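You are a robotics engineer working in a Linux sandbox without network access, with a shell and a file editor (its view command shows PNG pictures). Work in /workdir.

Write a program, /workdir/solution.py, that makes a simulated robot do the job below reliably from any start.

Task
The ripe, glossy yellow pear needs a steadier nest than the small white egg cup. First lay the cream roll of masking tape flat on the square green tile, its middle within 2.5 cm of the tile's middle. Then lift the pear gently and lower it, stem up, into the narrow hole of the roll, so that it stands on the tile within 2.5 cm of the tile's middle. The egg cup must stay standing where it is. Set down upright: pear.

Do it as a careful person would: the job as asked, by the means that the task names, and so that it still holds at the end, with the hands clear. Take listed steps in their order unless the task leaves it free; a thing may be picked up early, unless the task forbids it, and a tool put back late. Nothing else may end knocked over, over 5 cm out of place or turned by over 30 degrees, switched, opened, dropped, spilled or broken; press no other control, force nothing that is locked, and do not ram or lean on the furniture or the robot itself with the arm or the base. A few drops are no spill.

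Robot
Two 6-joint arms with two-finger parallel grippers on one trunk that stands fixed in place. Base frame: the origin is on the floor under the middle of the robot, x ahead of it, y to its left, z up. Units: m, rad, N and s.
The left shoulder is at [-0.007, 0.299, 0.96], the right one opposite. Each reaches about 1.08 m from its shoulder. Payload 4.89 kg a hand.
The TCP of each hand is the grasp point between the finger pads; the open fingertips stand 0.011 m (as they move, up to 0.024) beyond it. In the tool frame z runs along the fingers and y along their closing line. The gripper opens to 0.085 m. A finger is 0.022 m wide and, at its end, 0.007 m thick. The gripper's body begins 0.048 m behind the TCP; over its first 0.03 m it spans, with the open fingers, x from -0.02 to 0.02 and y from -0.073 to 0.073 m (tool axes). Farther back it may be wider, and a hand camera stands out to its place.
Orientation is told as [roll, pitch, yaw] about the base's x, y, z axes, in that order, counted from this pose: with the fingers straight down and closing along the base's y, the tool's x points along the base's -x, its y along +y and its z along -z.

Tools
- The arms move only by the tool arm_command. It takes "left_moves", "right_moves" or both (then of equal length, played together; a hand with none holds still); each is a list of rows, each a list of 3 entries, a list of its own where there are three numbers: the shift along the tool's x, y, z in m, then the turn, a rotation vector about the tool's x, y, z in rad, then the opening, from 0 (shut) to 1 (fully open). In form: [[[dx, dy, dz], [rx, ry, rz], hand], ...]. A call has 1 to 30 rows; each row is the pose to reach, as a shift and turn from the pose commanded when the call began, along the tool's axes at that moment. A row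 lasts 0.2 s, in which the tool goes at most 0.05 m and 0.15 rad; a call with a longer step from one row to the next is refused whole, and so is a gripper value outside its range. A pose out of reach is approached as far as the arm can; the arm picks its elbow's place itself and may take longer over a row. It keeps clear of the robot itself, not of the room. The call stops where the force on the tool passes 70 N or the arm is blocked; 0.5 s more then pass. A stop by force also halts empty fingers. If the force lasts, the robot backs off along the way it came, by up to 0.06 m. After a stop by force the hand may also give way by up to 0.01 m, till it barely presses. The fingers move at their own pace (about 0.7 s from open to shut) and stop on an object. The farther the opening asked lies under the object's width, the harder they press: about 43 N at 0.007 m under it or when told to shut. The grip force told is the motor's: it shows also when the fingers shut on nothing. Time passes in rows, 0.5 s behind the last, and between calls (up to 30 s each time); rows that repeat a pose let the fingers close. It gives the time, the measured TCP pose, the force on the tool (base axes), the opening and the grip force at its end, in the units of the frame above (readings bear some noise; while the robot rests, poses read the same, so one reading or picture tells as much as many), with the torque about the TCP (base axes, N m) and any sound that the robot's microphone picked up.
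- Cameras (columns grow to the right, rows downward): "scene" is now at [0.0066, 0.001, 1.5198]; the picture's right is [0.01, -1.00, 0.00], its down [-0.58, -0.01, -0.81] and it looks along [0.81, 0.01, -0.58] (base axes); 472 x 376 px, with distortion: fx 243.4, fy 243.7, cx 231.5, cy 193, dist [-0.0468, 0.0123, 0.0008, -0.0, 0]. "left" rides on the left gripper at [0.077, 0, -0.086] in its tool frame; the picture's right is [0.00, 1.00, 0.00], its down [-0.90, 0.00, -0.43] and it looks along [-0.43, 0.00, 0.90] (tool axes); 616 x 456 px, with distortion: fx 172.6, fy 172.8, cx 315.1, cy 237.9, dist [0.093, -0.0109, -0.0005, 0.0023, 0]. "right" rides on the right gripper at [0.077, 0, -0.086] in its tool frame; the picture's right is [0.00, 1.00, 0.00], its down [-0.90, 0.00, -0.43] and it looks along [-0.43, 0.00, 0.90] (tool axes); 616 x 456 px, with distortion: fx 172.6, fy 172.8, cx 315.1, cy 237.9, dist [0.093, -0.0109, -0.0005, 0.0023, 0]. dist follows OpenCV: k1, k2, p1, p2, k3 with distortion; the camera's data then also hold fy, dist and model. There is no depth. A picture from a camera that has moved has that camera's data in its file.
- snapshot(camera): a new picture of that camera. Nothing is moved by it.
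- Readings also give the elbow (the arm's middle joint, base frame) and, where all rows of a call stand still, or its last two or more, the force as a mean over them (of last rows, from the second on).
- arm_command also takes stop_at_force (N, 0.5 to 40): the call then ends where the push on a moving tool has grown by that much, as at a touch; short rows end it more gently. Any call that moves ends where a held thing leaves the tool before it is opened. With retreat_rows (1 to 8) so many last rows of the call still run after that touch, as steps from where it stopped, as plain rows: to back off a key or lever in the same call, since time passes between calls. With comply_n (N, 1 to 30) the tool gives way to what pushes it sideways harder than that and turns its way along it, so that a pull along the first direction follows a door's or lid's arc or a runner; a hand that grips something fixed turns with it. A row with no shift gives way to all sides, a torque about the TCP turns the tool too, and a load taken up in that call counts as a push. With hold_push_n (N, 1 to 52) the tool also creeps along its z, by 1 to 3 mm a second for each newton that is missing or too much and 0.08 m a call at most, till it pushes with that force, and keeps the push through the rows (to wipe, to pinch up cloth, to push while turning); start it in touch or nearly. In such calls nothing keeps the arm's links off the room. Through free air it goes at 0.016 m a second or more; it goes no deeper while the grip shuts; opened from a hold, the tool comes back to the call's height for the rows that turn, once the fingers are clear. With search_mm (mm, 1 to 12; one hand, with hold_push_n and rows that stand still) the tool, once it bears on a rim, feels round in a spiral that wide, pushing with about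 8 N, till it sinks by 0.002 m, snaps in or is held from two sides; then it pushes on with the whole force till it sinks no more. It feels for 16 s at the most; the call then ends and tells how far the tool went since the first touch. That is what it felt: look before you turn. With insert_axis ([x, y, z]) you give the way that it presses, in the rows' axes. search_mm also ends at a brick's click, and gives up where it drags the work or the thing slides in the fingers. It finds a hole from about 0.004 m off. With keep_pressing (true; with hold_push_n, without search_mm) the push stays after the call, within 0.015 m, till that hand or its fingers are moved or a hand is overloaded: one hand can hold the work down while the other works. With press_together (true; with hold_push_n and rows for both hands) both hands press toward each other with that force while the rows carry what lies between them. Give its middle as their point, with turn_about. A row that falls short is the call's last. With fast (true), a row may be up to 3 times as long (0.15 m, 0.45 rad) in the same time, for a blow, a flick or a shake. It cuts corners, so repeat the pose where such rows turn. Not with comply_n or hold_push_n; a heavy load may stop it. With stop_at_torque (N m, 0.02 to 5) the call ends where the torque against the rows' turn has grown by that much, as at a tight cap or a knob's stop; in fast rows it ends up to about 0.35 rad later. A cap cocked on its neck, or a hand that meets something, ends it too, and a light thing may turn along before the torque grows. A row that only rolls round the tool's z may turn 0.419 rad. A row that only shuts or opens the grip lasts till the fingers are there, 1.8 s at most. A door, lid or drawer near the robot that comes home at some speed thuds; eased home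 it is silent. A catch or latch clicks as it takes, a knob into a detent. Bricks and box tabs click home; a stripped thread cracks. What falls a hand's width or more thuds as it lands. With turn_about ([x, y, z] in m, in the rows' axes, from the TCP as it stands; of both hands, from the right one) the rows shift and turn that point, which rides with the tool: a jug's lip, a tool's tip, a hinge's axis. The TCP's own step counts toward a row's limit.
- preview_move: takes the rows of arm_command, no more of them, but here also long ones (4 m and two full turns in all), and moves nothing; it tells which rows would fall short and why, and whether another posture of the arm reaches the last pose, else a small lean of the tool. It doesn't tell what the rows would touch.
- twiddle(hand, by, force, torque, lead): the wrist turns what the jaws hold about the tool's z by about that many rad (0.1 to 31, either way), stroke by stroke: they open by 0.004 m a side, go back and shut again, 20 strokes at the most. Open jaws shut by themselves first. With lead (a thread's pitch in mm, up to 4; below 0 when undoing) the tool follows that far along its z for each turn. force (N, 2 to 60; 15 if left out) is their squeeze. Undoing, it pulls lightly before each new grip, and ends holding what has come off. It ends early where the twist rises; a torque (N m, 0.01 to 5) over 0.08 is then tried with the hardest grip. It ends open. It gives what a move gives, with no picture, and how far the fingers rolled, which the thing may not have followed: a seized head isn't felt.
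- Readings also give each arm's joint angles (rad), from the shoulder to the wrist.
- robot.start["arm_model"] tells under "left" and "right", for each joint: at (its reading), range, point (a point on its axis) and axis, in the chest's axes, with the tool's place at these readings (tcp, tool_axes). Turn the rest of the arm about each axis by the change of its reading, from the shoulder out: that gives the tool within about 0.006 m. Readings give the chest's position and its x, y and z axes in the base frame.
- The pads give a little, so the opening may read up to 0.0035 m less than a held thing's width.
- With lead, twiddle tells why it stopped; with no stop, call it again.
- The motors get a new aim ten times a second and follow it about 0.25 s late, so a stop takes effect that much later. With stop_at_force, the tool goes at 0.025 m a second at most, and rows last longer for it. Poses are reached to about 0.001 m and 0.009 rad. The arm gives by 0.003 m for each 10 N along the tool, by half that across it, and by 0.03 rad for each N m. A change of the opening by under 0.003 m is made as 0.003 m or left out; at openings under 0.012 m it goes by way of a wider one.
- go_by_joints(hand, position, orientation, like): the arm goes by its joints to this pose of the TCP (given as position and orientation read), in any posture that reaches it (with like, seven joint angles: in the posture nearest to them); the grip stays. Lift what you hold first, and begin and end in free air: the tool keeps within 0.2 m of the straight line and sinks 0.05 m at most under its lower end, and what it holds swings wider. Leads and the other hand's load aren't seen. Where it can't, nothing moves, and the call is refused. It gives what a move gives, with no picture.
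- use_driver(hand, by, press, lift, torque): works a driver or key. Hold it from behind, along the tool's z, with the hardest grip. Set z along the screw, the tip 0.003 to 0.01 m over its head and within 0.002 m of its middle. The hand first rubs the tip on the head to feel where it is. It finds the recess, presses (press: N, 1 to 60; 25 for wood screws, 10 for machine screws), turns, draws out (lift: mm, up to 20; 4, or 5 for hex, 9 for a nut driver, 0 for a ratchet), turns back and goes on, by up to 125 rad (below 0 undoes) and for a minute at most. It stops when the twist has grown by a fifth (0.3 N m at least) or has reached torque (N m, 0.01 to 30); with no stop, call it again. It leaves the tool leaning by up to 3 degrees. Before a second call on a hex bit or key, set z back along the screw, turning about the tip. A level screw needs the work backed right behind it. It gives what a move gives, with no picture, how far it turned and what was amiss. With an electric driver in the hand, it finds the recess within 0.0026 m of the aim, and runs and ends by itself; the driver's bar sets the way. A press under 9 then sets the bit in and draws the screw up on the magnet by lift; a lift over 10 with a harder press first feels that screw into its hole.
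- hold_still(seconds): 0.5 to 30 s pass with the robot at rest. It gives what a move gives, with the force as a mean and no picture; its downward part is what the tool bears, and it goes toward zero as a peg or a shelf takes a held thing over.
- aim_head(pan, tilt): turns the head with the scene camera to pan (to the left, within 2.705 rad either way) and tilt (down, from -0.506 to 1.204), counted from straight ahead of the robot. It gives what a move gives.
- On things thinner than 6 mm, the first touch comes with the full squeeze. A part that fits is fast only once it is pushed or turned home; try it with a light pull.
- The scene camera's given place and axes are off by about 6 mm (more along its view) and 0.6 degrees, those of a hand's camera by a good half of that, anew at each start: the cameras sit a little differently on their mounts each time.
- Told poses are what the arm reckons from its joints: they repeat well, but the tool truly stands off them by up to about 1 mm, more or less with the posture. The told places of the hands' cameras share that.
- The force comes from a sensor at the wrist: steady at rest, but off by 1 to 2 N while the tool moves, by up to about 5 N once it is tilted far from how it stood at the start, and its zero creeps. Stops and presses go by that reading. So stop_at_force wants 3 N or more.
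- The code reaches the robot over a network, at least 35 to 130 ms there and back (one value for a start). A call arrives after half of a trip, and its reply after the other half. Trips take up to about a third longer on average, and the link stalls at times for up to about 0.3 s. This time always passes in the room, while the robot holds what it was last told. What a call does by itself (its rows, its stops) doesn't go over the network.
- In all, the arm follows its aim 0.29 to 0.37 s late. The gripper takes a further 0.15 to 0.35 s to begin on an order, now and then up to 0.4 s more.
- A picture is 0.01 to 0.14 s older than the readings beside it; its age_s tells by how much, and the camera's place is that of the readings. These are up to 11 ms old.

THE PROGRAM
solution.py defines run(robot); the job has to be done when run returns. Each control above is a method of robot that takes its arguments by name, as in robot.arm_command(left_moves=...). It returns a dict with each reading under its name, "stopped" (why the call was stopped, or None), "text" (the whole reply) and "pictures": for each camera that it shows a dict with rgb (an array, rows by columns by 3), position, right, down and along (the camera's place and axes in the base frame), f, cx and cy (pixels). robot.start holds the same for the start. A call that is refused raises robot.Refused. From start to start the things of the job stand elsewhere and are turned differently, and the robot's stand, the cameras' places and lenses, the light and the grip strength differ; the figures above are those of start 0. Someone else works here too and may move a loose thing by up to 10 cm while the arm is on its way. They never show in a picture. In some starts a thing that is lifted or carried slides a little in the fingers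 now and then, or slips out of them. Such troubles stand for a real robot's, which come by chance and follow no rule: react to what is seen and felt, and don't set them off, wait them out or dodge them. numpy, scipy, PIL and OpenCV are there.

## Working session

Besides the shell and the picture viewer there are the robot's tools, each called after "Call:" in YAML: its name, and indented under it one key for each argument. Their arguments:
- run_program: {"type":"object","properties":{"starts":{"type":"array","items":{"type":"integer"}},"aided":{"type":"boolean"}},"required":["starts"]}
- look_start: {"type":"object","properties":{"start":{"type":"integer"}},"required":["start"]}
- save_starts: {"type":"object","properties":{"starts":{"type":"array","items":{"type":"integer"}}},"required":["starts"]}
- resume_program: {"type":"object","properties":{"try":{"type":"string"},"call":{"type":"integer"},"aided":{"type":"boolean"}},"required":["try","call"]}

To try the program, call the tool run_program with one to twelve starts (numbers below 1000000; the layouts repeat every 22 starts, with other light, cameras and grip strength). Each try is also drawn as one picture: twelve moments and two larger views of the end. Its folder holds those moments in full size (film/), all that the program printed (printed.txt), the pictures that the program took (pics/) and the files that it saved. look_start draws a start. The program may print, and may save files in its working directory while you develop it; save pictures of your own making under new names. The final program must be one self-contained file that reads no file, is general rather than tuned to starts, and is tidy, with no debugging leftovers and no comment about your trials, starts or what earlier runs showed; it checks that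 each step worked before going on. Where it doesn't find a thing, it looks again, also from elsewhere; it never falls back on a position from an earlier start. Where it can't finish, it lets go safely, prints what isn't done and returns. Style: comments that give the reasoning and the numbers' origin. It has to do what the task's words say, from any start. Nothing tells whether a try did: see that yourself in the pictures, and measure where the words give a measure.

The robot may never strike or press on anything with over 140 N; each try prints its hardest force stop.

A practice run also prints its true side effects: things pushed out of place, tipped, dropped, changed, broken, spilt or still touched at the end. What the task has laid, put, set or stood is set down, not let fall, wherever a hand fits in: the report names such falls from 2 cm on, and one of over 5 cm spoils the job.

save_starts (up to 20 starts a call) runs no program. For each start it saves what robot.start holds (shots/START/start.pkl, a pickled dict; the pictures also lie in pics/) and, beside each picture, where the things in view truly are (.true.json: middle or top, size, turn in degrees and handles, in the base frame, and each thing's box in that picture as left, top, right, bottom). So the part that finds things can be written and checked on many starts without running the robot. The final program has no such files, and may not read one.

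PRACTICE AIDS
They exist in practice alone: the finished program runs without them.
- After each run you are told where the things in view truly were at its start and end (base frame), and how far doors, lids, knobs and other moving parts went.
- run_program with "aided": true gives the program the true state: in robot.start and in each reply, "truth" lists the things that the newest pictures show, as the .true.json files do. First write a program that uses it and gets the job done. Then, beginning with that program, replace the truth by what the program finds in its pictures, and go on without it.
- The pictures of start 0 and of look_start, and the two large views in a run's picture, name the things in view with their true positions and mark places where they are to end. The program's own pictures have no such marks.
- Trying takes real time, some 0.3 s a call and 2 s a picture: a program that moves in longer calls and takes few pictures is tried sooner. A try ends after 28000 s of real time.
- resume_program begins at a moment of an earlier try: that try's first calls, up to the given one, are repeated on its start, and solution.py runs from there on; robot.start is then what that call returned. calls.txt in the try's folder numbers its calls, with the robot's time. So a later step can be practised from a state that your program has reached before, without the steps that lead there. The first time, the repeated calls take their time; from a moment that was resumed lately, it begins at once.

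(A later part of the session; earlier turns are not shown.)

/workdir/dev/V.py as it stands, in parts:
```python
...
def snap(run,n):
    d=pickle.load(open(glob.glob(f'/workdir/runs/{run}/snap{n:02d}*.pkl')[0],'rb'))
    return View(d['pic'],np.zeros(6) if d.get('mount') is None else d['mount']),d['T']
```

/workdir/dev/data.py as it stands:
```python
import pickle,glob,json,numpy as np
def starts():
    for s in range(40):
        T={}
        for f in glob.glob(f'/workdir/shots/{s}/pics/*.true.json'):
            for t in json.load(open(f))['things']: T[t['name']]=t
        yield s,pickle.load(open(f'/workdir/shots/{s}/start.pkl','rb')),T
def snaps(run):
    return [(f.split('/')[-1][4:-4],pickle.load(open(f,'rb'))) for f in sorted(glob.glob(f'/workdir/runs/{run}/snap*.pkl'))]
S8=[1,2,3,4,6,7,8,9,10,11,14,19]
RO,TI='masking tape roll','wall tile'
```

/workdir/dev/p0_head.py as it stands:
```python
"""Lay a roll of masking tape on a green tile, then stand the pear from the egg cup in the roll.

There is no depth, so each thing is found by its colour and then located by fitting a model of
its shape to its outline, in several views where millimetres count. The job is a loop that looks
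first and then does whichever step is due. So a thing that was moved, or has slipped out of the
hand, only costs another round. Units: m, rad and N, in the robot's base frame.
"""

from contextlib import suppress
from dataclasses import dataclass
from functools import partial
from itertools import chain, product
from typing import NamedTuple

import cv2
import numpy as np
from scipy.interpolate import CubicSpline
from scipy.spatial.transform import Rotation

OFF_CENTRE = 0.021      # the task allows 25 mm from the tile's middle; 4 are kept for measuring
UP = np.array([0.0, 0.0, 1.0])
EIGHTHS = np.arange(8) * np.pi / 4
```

View /workdir/runs/035_start79/film.png

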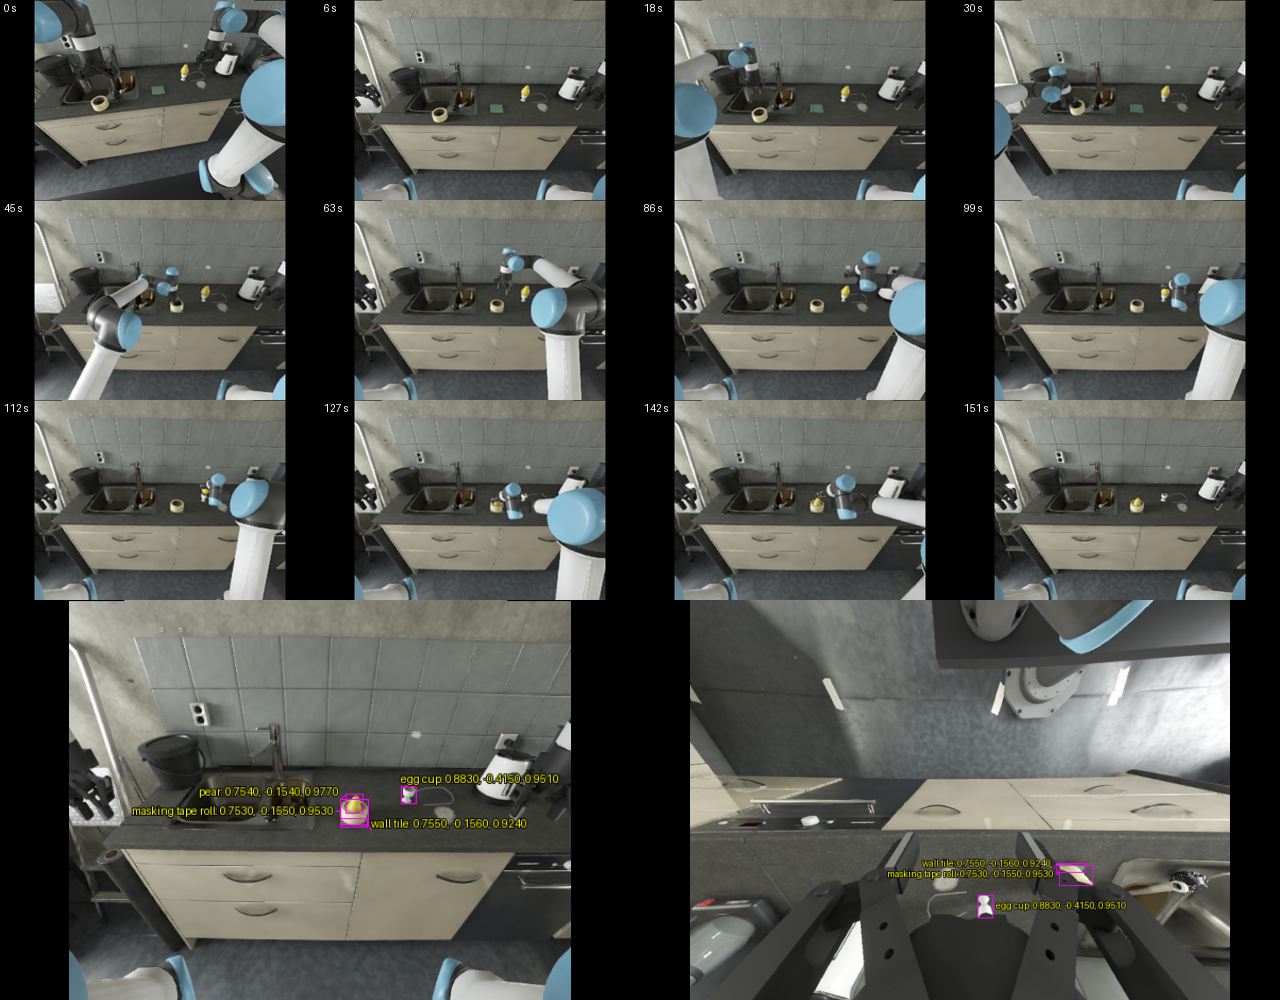

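```bash
cd /workdir/dev; cat x_slide.py | head -60; ls ../runs | sed 's/_.*//' | sort | uniq -c | tr '\n' ' '; echo; grep -l "let fall" ../runs/*/printed.txt 2>/dev/null | wc -l; for v in v1 v2 v3 v4; do echo == $v; grep -n -B2 -A16 "def set_down" p3_job_$v.py | head -40; done
```

```text
def run(robot):
    arm=Arm(robot,'right')
    w,f=arm.read('width'),arm.read('gripper_force')
    arm.opening=min((0.0565,0.0533,0.0501),key=lambda a:abs((w-a)*3300-f))
    last=None; out=[]
    def rep():
        nonlocal last
        r=robot.snapshot(camera='right'); t=r['truth']; t=t.get('things',t) if isinstance(t,dict) else t
        p=[x for x in t if x['name']=='pear'][0]
        q=arm.pose.inverse().point(np.array(p['centre']))*1000
        if last is None or np.linalg.norm(q-last)>1.5:
            print('t%.0f'%arm.reading['t'],np.round(q).astype(int),p['tilt'],arm.read('width'),arm.read('gripper_force')); last=q
    rep()
    a=arm.aim
    for k in range(24):
        if not arm.play(between(arm.aim,a.shifted(np.array([-0.12,0,0])*((k+1)%2)),0.02)): print('stop',arm.reading['stopped']); rep(); break
        rep()
    print('end t%.0f'%arm.reading['t'])
      1 003       2 004       2 005       3 006       6 007      12 008       4 009       2 010       3 011      12 012       6 013       1 014       1 015      12 016      12 017       1 018       1 019      10 020       1 021       1 022       1 023       1 024       4 025       4 026       6 027       6 028       6 029       6 030       6 031       5 032       5 033      12 034      12 035 
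0
== v1
362-        raise Setback(f"the {hold.thing.name} can't be brought over the {hold.target.name}")
363-
364:    def set_down(self, goal):
365-        """Lower the load until it, or a fingertip, touches; then open and draw back."""
366-        arm, hold = self.load.arm, self.load.hold
367-        # It is the widest part that has to meet the hole, or to be centred on the tile.
368-        widest = (0, 0, hold.body[0, 2])
369-        shift = goal.point(widest) - self.load.pose.point(widest)
370-        tool = arm.aim.shifted(shift)
371-        arm.move(arm.aim.shifted(shift * (1, 1, 0)), pace=0.01)
372-        if not (arm.feel(tool.shifted(UP * 0.028), hold.press, 0.003)
373-                or arm.feel(tool.shifted(UP * -0.015), hold.press, 0.0015)):
374-            raise Setback(f"the {hold.thing.name} found nothing to stand on")
375-        self.check_grip()
376-        self.poses[hold.thing], self.load = goal, None
377-        hold.release(arm)
378-        arm.move(hold.backed_off(arm.aim), pace=0.015)
379-
380-    # -- steps
== v2
446-        raise Setback(f"the {hold.thing.name} can't be brought over the {hold.target.name}")
447-
448:    def set_down(self):
449-        """Lower the load until it touches, or until the fingertips are at its target's top:
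450-        further down they would wedge in the roll's hole."""
451-        arm, hold, goal = self.load.arm, self.load.hold, self.goal(self.load.hold)
452-        # It is the widest part that has to meet the hole, or to be centred on the tile.
453-        shift = goal.point(hold.widest) - self.load.pose.point(hold.widest)
454-        tool = arm.aim.shifted(shift)
455-        top = self.poses[hold.target].at[2] + hold.target.height / 2
456-        stop = top + 0.0005 - tool.point(PAD_CORNER)[2]
457-        arm.move(arm.aim.shifted(shift * (1, 1, 0)), pace=0.01)
458-        # It may have slid in the fingers, so a touch is reckoned with from 28 mm above the goal.
459-        if arm.feel(tool.shifted(UP * max(0.028, stop + 0.005)), hold.press, 0.003):
460-            raise Setback(f"the {hold.thing.name} met something above the {hold.target.name}")
461-        if not arm.feel(tool.shifted(UP * max(stop, -0.015)), hold.press, 0.0015) and stop < 0:
462-            raise Setback(f"the {hold.thing.name} found nothing to stand on")
463-        self.load.check()
464-        self.poses[hold.thing] = goal
== v3
465-        raise Setback(f"the {hold.thing.name} can't be brought over the {hold.target.name}")
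466-
467:    def set_down(self):
468-        """Lower the load until it touches, or until the fingertips are at its target's top:
469-        further down they would wedge in the roll's hole."""
470-        arm, hold, goal = self.load.arm, self.load.hold, self.goal(self.load.hold)
471-        # It is the widest part that has to meet the hole, or to be centred on the tile.
472-        shift = goal.point(hold.widest) - self.load.pose.point(hold.widest)
473-        tool = arm.aim.shifted(shift)
474-        top = self.poses[hold.target].at[2] + hold.target.height / 2
475-        stop = top + 0.0005 - tool.point(PAD_CORNER)[2]
476-        arm.move(arm.aim.shifted(shift * (1, 1, 0)), pace=0.01)
477-        # It may have slid in the fingers, so a touch is reckoned with from 28 mm above the goal.
478-        if arm.feel(tool.shifted(UP * max(0.028, stop + 0.005)), hold.press, 0.003):
479-            raise Setback(f"the {hold.thing.name} met something above the {hold.target.name}")
480-        if not arm.feel(tool.shifted(UP * max(stop, -0.015)), hold.press, 0.0015) and stop < 0:
481-            raise Setback(f"the {hold.thing.name} found nothing to stand on")
482-        self.load.check()
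483-        self.poses[hold.thing] = goal
== v4
481-        raise Setback(f"the {hold.thing.name} can't be brought over the {hold.target.name}")
482-
483:    def set_down(self):
484-        """Lower the load until it touches, or until the fingertips are at its target's top:
485-        further down they would wedge in the roll's hole."""
486-        arm, hold, goal = self.load.arm, self.load.hold, self.goal(self.load.hold)
487-        # It is the widest part that has to meet the hole, or to be centred on the tile.
488-        shift = goal.point(hold.widest) - self.load.pose.point(hold.widest)
489-        tool = arm.aim.shifted(shift)
490-        top = self.poses[hold.target].at[2] + hold.target.height / 2
491-        stop = top + 0.0005 - tool.point(PAD_CORNER)[2]
492-        arm.move(arm.aim.shifted(shift * (1, 1, 0)), pace=0.01)
493-        # It may have slid in the fingers, so a touch is reckoned with from 28 mm above the goal.
494-        if arm.feel(tool.shifted(UP * max(0.028, stop + 0.005)), hold.press, 0.003):
495-            raise Setback(f"the {hold.thing.name} met something above the {hold.target.name}")
496-        if not arm.feel(tool.shifted(UP * max(stop, -0.015)), hold.press, 0.0015) and stop < 0:
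497-            raise Setback(f"the {hold.thing.name} found nothing to stand on")
498-        self.load.check()
499-        self.poses[hold.thing] = goal
```

```bash
cd /workdir; for d in runs/0[12]*_start*; do f=$d/log.txt; [ -f $f ] || continue; l=$(grep -B1 -m1 "R.*release<.*\(nest\|set_down\)" $f | head -1 | cut -c1-170); echo "$(basename $d) $l"; done | awk 'NF>3' | sed 's/feel<set_down<deliver<//; s/stopped in row.*/STOP/' | cut -c1-130 | awk 'NR%3==0' | head -60
```

```text
013_start11 60 t111 R nest_pear n15 [0.813, -0.101, 1.015] [0.03, -0.41, 0.19] F [0.6, -1.2, -1.2] w 0.0612 22.8 STOP
013_start5 61 t113 R nest_pear n29 [0.671, -0.141, 0.998] [0.01, -0.66, 0.19] F [0.5, -0.4, 1.6] w 0.0605 15.2 STOP
016_start13 62 t115 R nest_pear n29 [0.748, -0.156, 0.991] [0.0, -0.75, 0.2] F [0.1, -0.5, -3.1] w 0.0589 20.2 STOP
016_start16 61 t119 R nest_pear n29 [0.818, -0.112, 0.998] [0.0, -0.75, 0.2] F [-0.8, -0.7, -3.3] w 0.062 20.2 STOP
016_start19 61 t117 R nest_pear n29 [0.719, -0.109, 0.998] [0.0, -0.75, 0.3] F [-2.5, -0.7, -0.2] w 0.0605 20.5 STOP
016_start27 62 t110 R nest_pear n29 [0.675, -0.138, 0.998] [-0.0, -0.75, 0.2] F [-3.1, 0.5, 1.0] w 0.0612 22.9 STOP
017_start102 23 t44 R lay_roll n29 [0.664, -0.155, 0.969] [-0.03, 0.07, 0.1] F [-0.3, -1.6, 0.7] w 0.0159 21.0 STOP
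017_start105 61 t113 R nest_pear n29 [0.716, -0.084, 0.998] [-0.0, -0.75, 0.3] F [0.2, -2.9, -1.6] w 0.0605 22.4 STOP
017_start108 62 t116 R nest_pear n29 [0.746, -0.056, 0.993] [0.0, -0.75, 0.3] F [0.4, 1.3, -0.4] w 0.0584 13.9 STOP
017_start111 23 t46 R lay_roll n29 [0.819, -0.209, 0.965] [-0.01, -0.0, 0.2] F [-0.2, 0.6, -0.4] w 0.014 40.7 STOP
020_start108 63 t121 R nest_pear n4 [0.746, -0.056, 0.999] [-0.0, -0.75, 0.31] F [0.2, 1.0, -0.5] w 0.0604 22.8 
020_start4 23 t45 R lay_roll n29 [0.727, -0.21, 0.973] [-0.0, 0.02, 0.1] F [-0.1, 0.5, 0.7] w 0.0148 40.7 STOP
020_start5 61 t118 R nest_pear n4 [0.675, -0.139, 1.0] [0.0, -0.75, 0.2] F [0.8, 0.4, 0.0] w 0.0616 21.4 
025_start43 62 t127 R feel<set_down<bad_set_down<deliver n4 [0.748, -0.041, 1.0] [0.0, -0.14, 0.3] F [0.2, 0.4, -2.1] w 0.0616 19.
026_start43 62 t126 R feel<set_down<bad_set_down<deliver n4 [0.747, -0.04, 1.0] [-0.0, -0.14, 0.3] F [-1.0, 0.3, -2.3] w 0.0621 20
026_start47 62 t124 R feel<set_down<bad_set_down<deliver n4 [0.677, -0.028, 1.001] [0.09, -0.19, 0.36] F [-0.1, 0.5, -1.0] w 0.061
027_start52 102 t205 R feel<set_down<bad_set_down<deliver n4 [0.77, 0.002, 0.999] [0.0, -0.86, 0.4] F [-0.6, -0.9, 1.9] w 0.0616 1
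028_start54 203 t424 R feel<set_down<bad_set_down<deliver n29 [0.638, -0.133, 0.972] [-0.02, 0.04, 0.31] F [0.4, 0.0, 0.3] w 0.014
028_start58 94 t182 R feel<set_down<bad_set_down<deliver n29 [0.659, -0.156, 0.972] [-0.02, 0.04, 0.2] F [-0.1, -0.2, -0.2] w 0.01
```

Call:
run_program:
  starts: [112,113,114,115,116,117,118,119,120,121,122,123]
  aided: false

```text
start 112: the program ran to its end; ended at 140 s after 74 calls; force stops 0; side effects: none; picture: runs/036_start112/film.png
truly, at the start (base frame, m): masking tape roll middle [0.596, 0.275, 0.947], turned 0.0 degrees; wall tile middle [0.808, -0.102, 0.924], turned 22.0 degrees; pear middle [0.699, -0.354, 1.028], turned 54.0 degrees; egg cup middle [0.702, -0.35, 0.951], turned 53.0 degrees
truly, at the end (base frame, m): masking tape roll middle [0.808, -0.102, 0.953], turned -2.0 degrees; wall tile middle [0.808, -0.102, 0.924], turned 22.0 degrees; pear middle [0.809, -0.104, 0.977], turned 72.0 degrees; egg cup middle [0.702, -0.351, 0.951], turned 53.0 degrees
truly, parts that move: tap spout turns from -45 (shut) to 50 (open) degrees: 0 at the start, 0 to 0 on the way, 0 at the end; tap lever turns from 0 (shut) to 28 (open) degrees: -0 at the start, -0 to -0 on the way, -0 at the end; upper sink drawer slides from 0 (shut) to 380 (open) mm: 0 at the start, 0 to 0 on the way, 0 at the end
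Done: the pear stands in the roll on the tile.

start 113: the program ran to its end; ended at 148 s after 75 calls; force stops 0; side effects: none; picture: runs/036_start113/film.png
truly, at the start (base frame, m): masking tape roll middle [0.646, 0.325, 0.947], turned 0.0 degrees; wall tile middle [0.673, -0.03, 0.924], turned 54.0 degrees; pear middle [0.945, -0.27, 1.028], turned 58.0 degrees; egg cup middle [0.948, -0.266, 0.951], turned 57.0 degrees
truly, at the end (base frame, m): masking tape roll middle [0.673, -0.03, 0.953], turned -27.0 degrees; wall tile middle [0.673, -0.03, 0.924], turned 54.0 degrees; pear middle [0.674, -0.032, 0.977], turned 81.0 degrees; egg cup middle [0.948, -0.267, 0.951], turned 57.0 degrees
truly, parts that move: tap spout turns from -45 (shut) to 50 (open) degrees: 0 at the start, 0 to 0 on the way, 0 at the end; tap lever turns from 0 (shut) to 28 (open) degrees: -0 at the start, -0 to -0 on the way, -0 at the end; upper sink drawer slides from 0 (shut) to 380 (open) mm: 0 at the start, 0 to 0 on the way, 0 at the end
Done: the pear stands in the roll on the tile.

start 114: the program ran to its end; ended at 146 s after 75 calls; force stops 0; side effects: pear was let fall 2 cm into its place; picture: runs/036_start114/film.png
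truly, at the start (base frame, m): masking tape roll middle [0.646, 0.225, 0.947], turned 0.0 degrees; wall tile middle [0.724, -0.168, 0.924], turned 162.0 degrees; pear middle [0.78, -0.481, 1.028], turned 110.0 degrees; egg cup middle [0.778, -0.476, 0.951], turned 110.0 degrees
truly, at the end (base frame, m): masking tape roll middle [0.725, -0.167, 0.953], turned 39.0 degrees; wall tile middle [0.724, -0.168, 0.924], turned 162.0 degrees; pear middle [0.723, -0.166, 0.977], turned 135.0 degrees; egg cup middle [0.778, -0.476, 0.951], turned 110.0 degrees
truly, parts that move: tap spout turns from -45 (shut) to 50 (open) degrees: 0 at the start, 0 to 0 on the way, 0 at the end; upper sink drawer slides from 0 (shut) to 380 (open) mm: 0 at the start, 0 to 0 on the way, 0 at the end
Done: the pear stands in the roll on the tile.

start 115: the program ran to its end; ended at 147 s after 76 calls; force stops 0; side effects: none; picture: runs/036_start115/film.png
truly, at the start (base frame, m): masking tape roll middle [0.646, 0.225, 0.947], turned 0.0 degrees; wall tile middle [0.68, -0.139, 0.924], turned 124.0 degrees; pear middle [0.829, -0.318, 1.028], turned 77.0 degrees; egg cup middle [0.83, -0.313, 0.951], turned 76.0 degrees; steel scourer middle [0.734, 0.12, 0.942]
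truly, at the end (base frame, m): masking tape roll middle [0.68, -0.139, 0.953], turned -28.0 degrees; wall tile middle [0.68, -0.139, 0.924], turned 124.0 degrees; pear middle [0.683, -0.138, 0.977], turned 88.0 degrees; egg cup middle [0.831, -0.314, 0.951], turned 76.0 degrees
truly, parts that move: tap spout turns from -45 (shut) to 50 (open) degrees: 0 at the start, 0 to 0 on the way, 0 at the end; tap lever turns from 0 (shut) to 28 (open) degrees: -0 at the start, -0 to -0 on the way, -0 at the end; upper sink drawer slides from 0 (shut) to 380 (open) mm: 0 at the start, 0 to 0 on the way, 0 at the end
Done: the pear stands in the roll on the tile.

start 116: the program ran to its end; ended at 147 s after 75 calls; force stops 0; side effects: none; picture: runs/036_start116/film.png
truly, at the start (base frame, m): masking tape roll middle [0.646, 0.325, 0.947], turned 0.0 degrees; wall tile middle [0.722, -0.092, 0.924], turned -130.0 degrees; pear middle [0.924, -0.357, 1.028], turned 52.0 degrees; egg cup middle [0.927, -0.353, 0.951], turned 51.0 degrees
truly, at the end (base frame, m): masking tape roll middle [0.724, -0.09, 0.953], turned -52.0 degrees; wall tile middle [0.722, -0.092, 0.924], turned -130.0 degrees; pear middle [0.725, -0.091, 0.977], turned 77.0 degrees; egg cup middle [0.927, -0.353, 0.951], turned 51.0 degrees
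truly, parts that move: tap spout turns from -45 (shut) to 50 (open) degrees: 0 at the start, 0 to 0 on the way, 0 at the end; tap lever turns from 0 (shut) to 28 (open) degrees: -0 at the start, -0 to -0 on the way, -0 at the end; upper sink drawer slides from 0 (shut) to 380 (open) mm: 0 at the start, 0 to 0 on the way, 0 at the end; kettle lid turns from 0 (shut) to 82 (open) degrees: -0 at the start, -0 to -0 on the way, -0 at the end
Done: the pear stands in the roll on the tile.

start 117: the program ran to its end; ended at 154 s after 76 calls; force stops 0; side effects: none; picture: runs/036_start117/film.png
truly, at the start (base frame, m): masking tape roll middle [0.646, 0.325, 0.947], turned 0.0 degrees; wall tile middle [0.694, -0.019, 0.924], turned 169.0 degrees; pear middle [0.95, -0.299, 1.028], turned 129.0 degrees; egg cup middle [0.946, -0.295, 0.951], turned 129.0 degrees
truly, at the end (base frame, m): masking tape roll middle [0.694, -0.018, 0.953], turned -31.0 degrees; wall tile middle [0.694, -0.019, 0.924], turned 169.0 degrees; pear middle [0.695, -0.02, 0.977], turned 152.0 degrees; egg cup middle [0.946, -0.295, 0.951], turned 129.0 degrees
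truly, parts that move: tap spout turns from -45 (shut) to 50 (open) degrees: 0 at the start, 0 to 0 on the way, 0 at the end; tap lever turns from 0 (shut) to 28 (open) degrees: -0 at the start, -0 to -0 on the way, -0 at the end; upper sink drawer slides from 0 (shut) to 380 (open) mm: 0 at the start, 0 to 0 on the way, 0 at the end
Done: the pear stands in the roll on the tile.

start 118: the program ran to its end; ended at 147 s after 77 calls; force stops 0; side effects: pear was let fall 2 cm into its place; picture: runs/036_start118/film.png
truly, at the start (base frame, m): masking tape roll middle [0.646, 0.325, 0.947], turned 0.0 degrees; wall tile middle [0.782, -0.008, 0.926], turned -32.0 degrees; pear middle [0.766, -0.225, 1.028], turned -178.0 degrees; egg cup middle [0.761, -0.225, 0.951], turned -178.0 degrees; steel scourer middle [0.734, 0.22, 0.942]
truly, at the end (base frame, m): masking tape roll middle [0.781, -0.007, 0.955], turned -17.0 degrees; wall tile middle [0.782, -0.008, 0.926], turned -32.0 degrees; pear middle [0.783, -0.006, 0.978], turned -161.0 degrees; egg cup middle [0.761, -0.224, 0.951], turned -178.0 degrees
truly, parts that move: tap spout turns from -45 (shut) to 50 (open) degrees: 0 at the start, 0 to 0 on the way, 0 at the end; tap lever turns from 0 (shut) to 28 (open) degrees: -0 at the start, -0 to -0 on the way, -0 at the end; upper sink drawer slides from 0 (shut) to 380 (open) mm: 0 at the start, 0 to 0 on the way, 0 at the end
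Done: the pear stands in the roll on the tile.

start 119: the program ran to its end; ended at 156 s after 76 calls; force stops 0; side effects: pear was let fall 2 cm into its place; picture: runs/036_start119/film.png
truly, at the start (base frame, m): masking tape roll middle [0.646, 0.275, 0.947], turned 0.0 degrees; wall tile middle [0.721, -0.146, 0.924], turned -117.0 degrees; pear middle [0.673, -0.577, 1.028], turned 136.0 degrees; egg cup middle [0.669, -0.573, 0.951], turned 135.0 degrees
truly, at the end (base frame, m): masking tape roll middle [0.721, -0.148, 0.953], turned 16.0 degrees; wall tile middle [0.721, -0.146, 0.924], turned -117.0 degrees; pear middle [0.723, -0.147, 0.977], turned 175.0 degrees; egg cup middle [0.67, -0.573, 0.951], turned 136.0 degrees
truly, parts that move: tap spout turns from -45 (shut) to 50 (open) degrees: 0 at the start, 0 to 0 on the way, 0 at the end; tap lever turns from 0 (shut) to 28 (open) degrees: -0 at the start, -0 to -0 on the way, -0 at the end; upper sink drawer slides from 0 (shut) to 380 (open) mm: 0 at the start, 0 to 0 on the way, 0 at the end; kettle lid turns from 0 (shut) to 82 (open) degrees: -0 at the start, -0 to -0 on the way, -0 at the end; kettle switch turns from 0 (shut) to 14 (open) degrees: 0 at the start, 0 to 0 on the way, 0 at the end
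Done: the pear stands in the roll on the tile.

start 120: the program ran to its end; ended at 152 s after 74 calls; force stops 0; side effects: none; picture: runs/036_start120/film.png
truly, at the start (base frame, m): masking tape roll middle [0.596, 0.325, 0.947], turned 0.0 degrees; wall tile middle [0.653, -0.171, 0.924], turned -175.0 degrees; pear middle [0.946, -0.071, 1.028], turned -150.0 degrees; egg cup middle [0.942, -0.073, 0.951], turned -151.0 degrees; steel scourer middle [0.684, 0.22, 0.942]
truly, at the end (base frame, m): masking tape roll middle [0.652, -0.168, 0.953], turned -41.0 degrees; wall tile middle [0.653, -0.171, 0.924], turned -175.0 degrees; pear middle [0.652, -0.167, 0.977], turned -150.0 degrees; egg cup middle [0.942, -0.074, 0.951], turned -150.0 degrees
truly, parts that move: tap spout turns from -45 (shut) to 50 (open) degrees: 0 at the start, 0 to 0 on the way, 0 at the end; tap lever turns from 0 (shut) to 28 (open) degrees: -0 at the start, -0 to -0 on the way, -0 at the end; upper sink drawer slides from 0 (shut) to 380 (open) mm: 0 at the start, 0 to 0 on the way, 0 at the end
Done: the pear stands in the roll on the tile.

start 121: the program ran to its end; ended at 168 s after 86 calls; force stops 0; side effects: pear was let fall 2 cm into its place; picture: runs/036_start121/film.png
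truly, at the start (base frame, m): masking tape roll middle [0.696, 0.275, 0.947], turned 0.0 degrees; wall tile middle [0.821, -0.098, 0.924], turned -10.0 degrees; pear middle [0.902, -0.203, 1.028], turned 178.0 degrees; egg cup middle [0.897, -0.203, 0.951], turned 178.0 degrees; steel scourer middle [0.784, 0.17, 0.942]
truly, at the end (base frame, m): masking tape roll middle [0.822, -0.095, 0.953], turned -15.0 degrees; wall tile middle [0.821, -0.098, 0.924], turned -10.0 degrees; pear middle [0.821, -0.094, 0.977], turned -179.0 degrees; egg cup middle [0.897, -0.202, 0.951], turned 178.0 degrees
truly, parts that move: tap spout turns from -45 (shut) to 50 (open) degrees: 0 at the start, 0 to 0 on the way, 0 at the end; tap lever turns from 0 (shut) to 28 (open) degrees: -0 at the start, -0 to -0 on the way, -0 at the end; upper sink drawer slides from 0 (shut) to 380 (open) mm: 0 at the start, 0 to 0 on the way, 0 at the end
Setback: the roll isn't clear between the fingers.
Done: the pear stands in the roll on the tile.

start 122: the program ran to its end; ended at 148 s after 75 calls; force stops 0; side effects: pear was let fall 2 cm into its place; picture: runs/036_start122/film.png
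truly, at the start (base frame, m): masking tape roll middle [0.646, 0.325, 0.947], turned 0.0 degrees; wall tile middle [0.688, -0.181, 0.924], turned -45.0 degrees; pear middle [0.75, -0.376, 1.028], turned 39.0 degrees; egg cup middle [0.754, -0.372, 0.951], turned 39.0 degrees; steel scourer middle [0.734, 0.22, 0.942]
truly, at the end (base frame, m): masking tape roll middle [0.687, -0.18, 0.953], turned 11.0 degrees; wall tile middle [0.688, -0.181, 0.924], turned -45.0 degrees; pear middle [0.688, -0.179, 0.977], turned 57.0 degrees; egg cup middle [0.754, -0.373, 0.951], turned 39.0 degrees
truly, parts that move: tap spout turns from -45 (shut) to 50 (open) degrees: 0 at the start, 0 to 0 on the way, 0 at the end; tap lever turns from 0 (shut) to 28 (open) degrees: -0 at the start, -0 to -0 on the way, -0 at the end; upper sink drawer slides from 0 (shut) to 380 (open) mm: 0 at the start, 0 to 0 on the way, 0 at the end
Done: the pear stands in the roll on the tile.

start 123: the program ran to its end; ended at 152 s after 77 calls; force stops 0; side effects: none; picture: runs/036_start123/film.png
truly, at the start (base frame, m): masking tape roll middle [0.646, 0.275, 0.947], turned 0.0 degrees; wall tile middle [0.755, -0.156, 0.924], turned 177.0 degrees; pear middle [0.879, -0.413, 1.028], turned -32.0 degrees; egg cup middle [0.883, -0.416, 0.951], turned -33.0 degrees; steel scourer middle [0.734, 0.17, 0.942]
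truly, at the end (base frame, m): masking tape roll middle [0.754, -0.156, 0.953], turned 7.0 degrees; wall tile middle [0.755, -0.156, 0.924], turned 177.0 degrees; pear middle [0.755, -0.155, 0.977], turned -8.0 degrees; egg cup middle [0.883, -0.415, 0.951], turned -32.0 degrees
truly, parts that move: tap spout turns from -45 (shut) to 50 (open) degrees: 0 at the start, 0 to 0 on the way, 0 at the end; tap lever turns from 0 (shut) to 28 (open) degrees: -0 at the start, -0 to -0 on the way, -0 at the end; upper sink drawer slides from 0 (shut) to 380 (open) mm: 0 at the start, 0 to 0 on the way, 0 at the end; kettle lid turns from 0 (shut) to 82 (open) degrees: -0 at the start, -0 to -0 on the way, -0 at the end
Done: the pear stands in the roll on the tile.
```

```bash
cd /workdir; sed -n 1,48p runs/036_start121/log.txt | cut -c1-200
```

```text
1 t3 L move<park<wide_views<survey n11 [0.4, 0.48, 1.22] [-0.0, 0.0, 0.0] F [0.0, -0.2, 0.1] w 0.0851 0.0 
2 t6 R move<park<wide_views<survey n11 [0.4, -0.48, 1.22] [0.0, -0.0, 0.0] F [-0.2, 0.5, 0.1] w 0.0851 0.0 
3 aim_head {'pan': 0, 'tilt': 0.62}
4 snap01 scene wide_views<survey<next_step
      detect Roll ([0.684, 0.276, 0.949], 1.0) 
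      detect Tile ([0.814, -0.096, 0.925], 1.0) 
      detect Pear ([0.887, -0.195, 1.034], 1.0) 
5 t13 L move<go<look_at<confirmed n23 [0.761, -0.07, 1.09] [0.0, -0.6, -0.45] F [1.1, 1.4, 0.4] w 0.0851 0.0 
6 snap02 left look<look_at<confirmed<find
      detect Tile ([0.832, -0.1, 0.922], 1.0) 
      detect Pear ([0.909, -0.2, 1.027], 0.95) 
7 t17 L move<go<look_at<confirmed n13 [0.729, 0.276, 1.119] [0.0, -0.0, -0.02] F [0.0, 0.2, 0.7] w 0.0851 0.0 
8 snap03 left look<look_at<confirmed<find
      detect Roll ([0.703, 0.278, 0.939], 0.99) 
9 t19 L grip<take<lay_roll n1 [0.729, 0.276, 1.119] [0.0, -0.0, -0.02] F [0.3, 0.1, 0.5] w 0.0451 0.0 
10 t21 L move<go<line_up<take n6 [0.698, 0.323, 1.02] [0.0, -0.29, 0.1] F [0.8, 0.9, 0.0] w 0.0451 0.0 
11 snap04 left look<line_up<take<lay_roll
      detect Roll ([0.705, 0.279, 0.941], 0.94) 
12 t22 L move<take<lay_roll n1 [0.701, 0.324, 1.023] [0.01, -0.32, 0.1] F [-0.3, 1.3, 0.0] w 0.0451 0.0 
13 t25 L feel<take<lay_roll n17 [0.701, 0.324, 0.989] [0.01, -0.32, 0.1] F [0.7, 0.8, -0.2] w 0.0451 0.0 stopped in row 11 (left hand): the force on the tool changed by as much as was asked; the 
14 snap05 left look<take<lay_roll
      fit Roll [0.706, 0.28, 0.942] [0.91] 
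15 t27 L move<take<lay_roll n7 [0.7, 0.324, 1.055] [0.01, -0.32, 0.1] F [0.1, 1.3, -0.7] w 0.0451 0.0 
PRINT Setback: the roll isn't clear between the fingers.
16 t32 L move<go<look_at<confirmed n14 [0.777, -0.075, 1.088] [0.0, -0.6, -0.45] F [0.5, 2.3, 0.2] w 0.0451 0.1 
17 snap06 left look<look_at<confirmed<find
      detect Tile ([0.832, -0.1, 0.921], 1.0) 
      detect Pear ([0.91, -0.201, 1.027], 0.72) 
18 t35 L move<go<look_at<confirmed n13 [0.75, 0.278, 1.112] [-0.0, -0.0, -0.01] F [0.0, -0.1, 0.5] w 0.0451 0.0 
19 snap07 left look<look_at<confirmed<find
      detect Roll ([0.704, 0.279, 0.938], 1.0) 
20 t36 L grip<take<lay_roll n1 [0.75, 0.278, 1.112] [-0.0, -0.0, -0.01] F [-0.1, -0.3, 0.4] w 0.0451 0.0 
21 t39 L move<go<line_up<take n6 [0.698, 0.323, 1.02] [0.01, -0.31, 0.09] F [0.7, 1.0, -0.1] w 0.0451 0.0 
22 snap08 left look<line_up<take<lay_roll
      detect Roll ([0.706, 0.28, 0.942], 0.94) 
23 t40 L move<take<lay_roll n1 [0.7, 0.324, 1.023] [0.0, -0.32, 0.1] F [0.8, 1.1, -0.5] w 0.0451 0.0 
24 t44 L feel<take<lay_roll n17 [0.701, 0.323, 0.958] [0.0, -0.32, 0.1] F [0.8, 0.6, 0.0] w 0.0451 0.1 
25 snap09 left look<take<lay_roll
      fit Roll [0.706, 0.279, 0.942] [0.75] 
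26 t46 L grip<squeeze<take<lay_roll n1 [0.701, 0.323, 0.958] [0.0, -0.32, 0.1] F [1.1, 0.8, 0.7] w 0.0165 27.8 
27 t47 L move<take<lay_roll n4 [0.701, 0.324, 0.963] [0.0, -0.32, 0.1] F [0.2, 0.9, -1.7] w 0.016 27.8 
28 t50 L move<take<lay_roll n10 [0.701, 0.324, 1.025] [0.0, -0.32, 0.1] F [0.2, 1.6, -2.8] w 0.016 27.6 
29 snap10 left look<look<deliver<lay_roll
      fit Roll [0.721, 0.287, 1.007] [0.71] 
30 t55 L move<go<hover<deliver n21 [0.832, -0.059, 1.029] [0.02, -0.27, -0.41] F [-0.2, 1.5, -1.9] w 0.016 28.1 
31 snap11 left look<look<deliver<lay_roll
      fit Roll [0.831, -0.101, 1.009] [0.71] 
      detect Tile ([0.831, -0.099, 0.917], 0.53) 
```

```bash
cd /workdir; echo "stops while coming to a thing:"; grep -H "feel<take.*stopped" runs/0[123]*/log.txt | cut -c1-165; echo; echo "n takes: $(grep -h 'feel<take' runs/0[123]*/log.txt | wc -l)"; echo "roll set-down heights:"; grep -h "feel<set_down<deliver<lay_roll.*stopped" runs/03[456]*/log.txt | sed 's/.*lay_roll n\([0-9]*\) \[[^,]*,[^,]*, \([0-9.]*\)\] \[[^,]*, \([^,]*\),.*F \[[^,]*,[^,]*, \([^]]*\)\].*/\2(\3,\4)/' | sort | tr '\n' ' '; echo; grep -H "feel<set_down<deliver<nest.*stopped" runs/03[456]*/log.txt | cut -c1-165; grep -n "^13\|^14" runs/036_start121/calls.txt | cut -c1-900
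```

```text
stops while coming to a thing:
runs/036_start121/log.txt:13 t25 L feel<take<lay_roll n17 [0.701, 0.324, 0.989] [0.01, -0.32, 0.1] F [0.7, 0.8, -0.2] w 0.0451 0.0 stopped in row 11 (left hand): the

n takes: 320
roll set-down heights:
0.959(0.02,0.4) 0.96(-0.1,0.5) 0.963(-0.16,0.7) 0.963(0.03,0.0) 0.964(-0.27,1.1) 0.964(0.0,0.9) 0.964(0.03,0.4) 0.965(0.03,0.9) 0.966(0.02,0.1) 0.967(-0.01,0.6) 0.968(-0.18,1.0) 0.968(0.02,0.7) 0.968(0.03,-0.2) 0.968(0.04,0.8) 0.968(0.05,1.8) 0.969(-0.07,-0.3) 0.969(-0.2,1.1) 0.969(0.01,2.4) 0.969(0.02,0.7) 0.969(0.04,0.2) 0.97(0.02,1.1) 0.97(0.04,0.1) 0.97(0.05,1.0) 0.971(0.02,1.8) 0.972(0.0,-0.2) 0.972(0.02,0.1) 0.972(0.03,0.5) 0.972(0.04,2.3) 0.974(0.01,-0.1) 0.974(0.04,0.9) 0.975(-0.13,-0.2) 0.978(0.02,1.3) 0.978(0.03,0.6) 0.979(0.01,0.9) 0.983(0.01,0.3) 
13:13 24.9 s arm_command
14:14 25.1 s snapshot
```

```bash
cd /workdir/dev; cat > t36.py <<'E'
from V import *
ims=[]
for n in (4,5,9):
    v,T=snap('036_start121',n); ims.append(np.clip(v.rgb[...,::-1],0,255).astype(np.uint8))
cv2.imwrite('a.png',np.hstack(ims))
E
python3 t36.py
```

```text
(no output)
```

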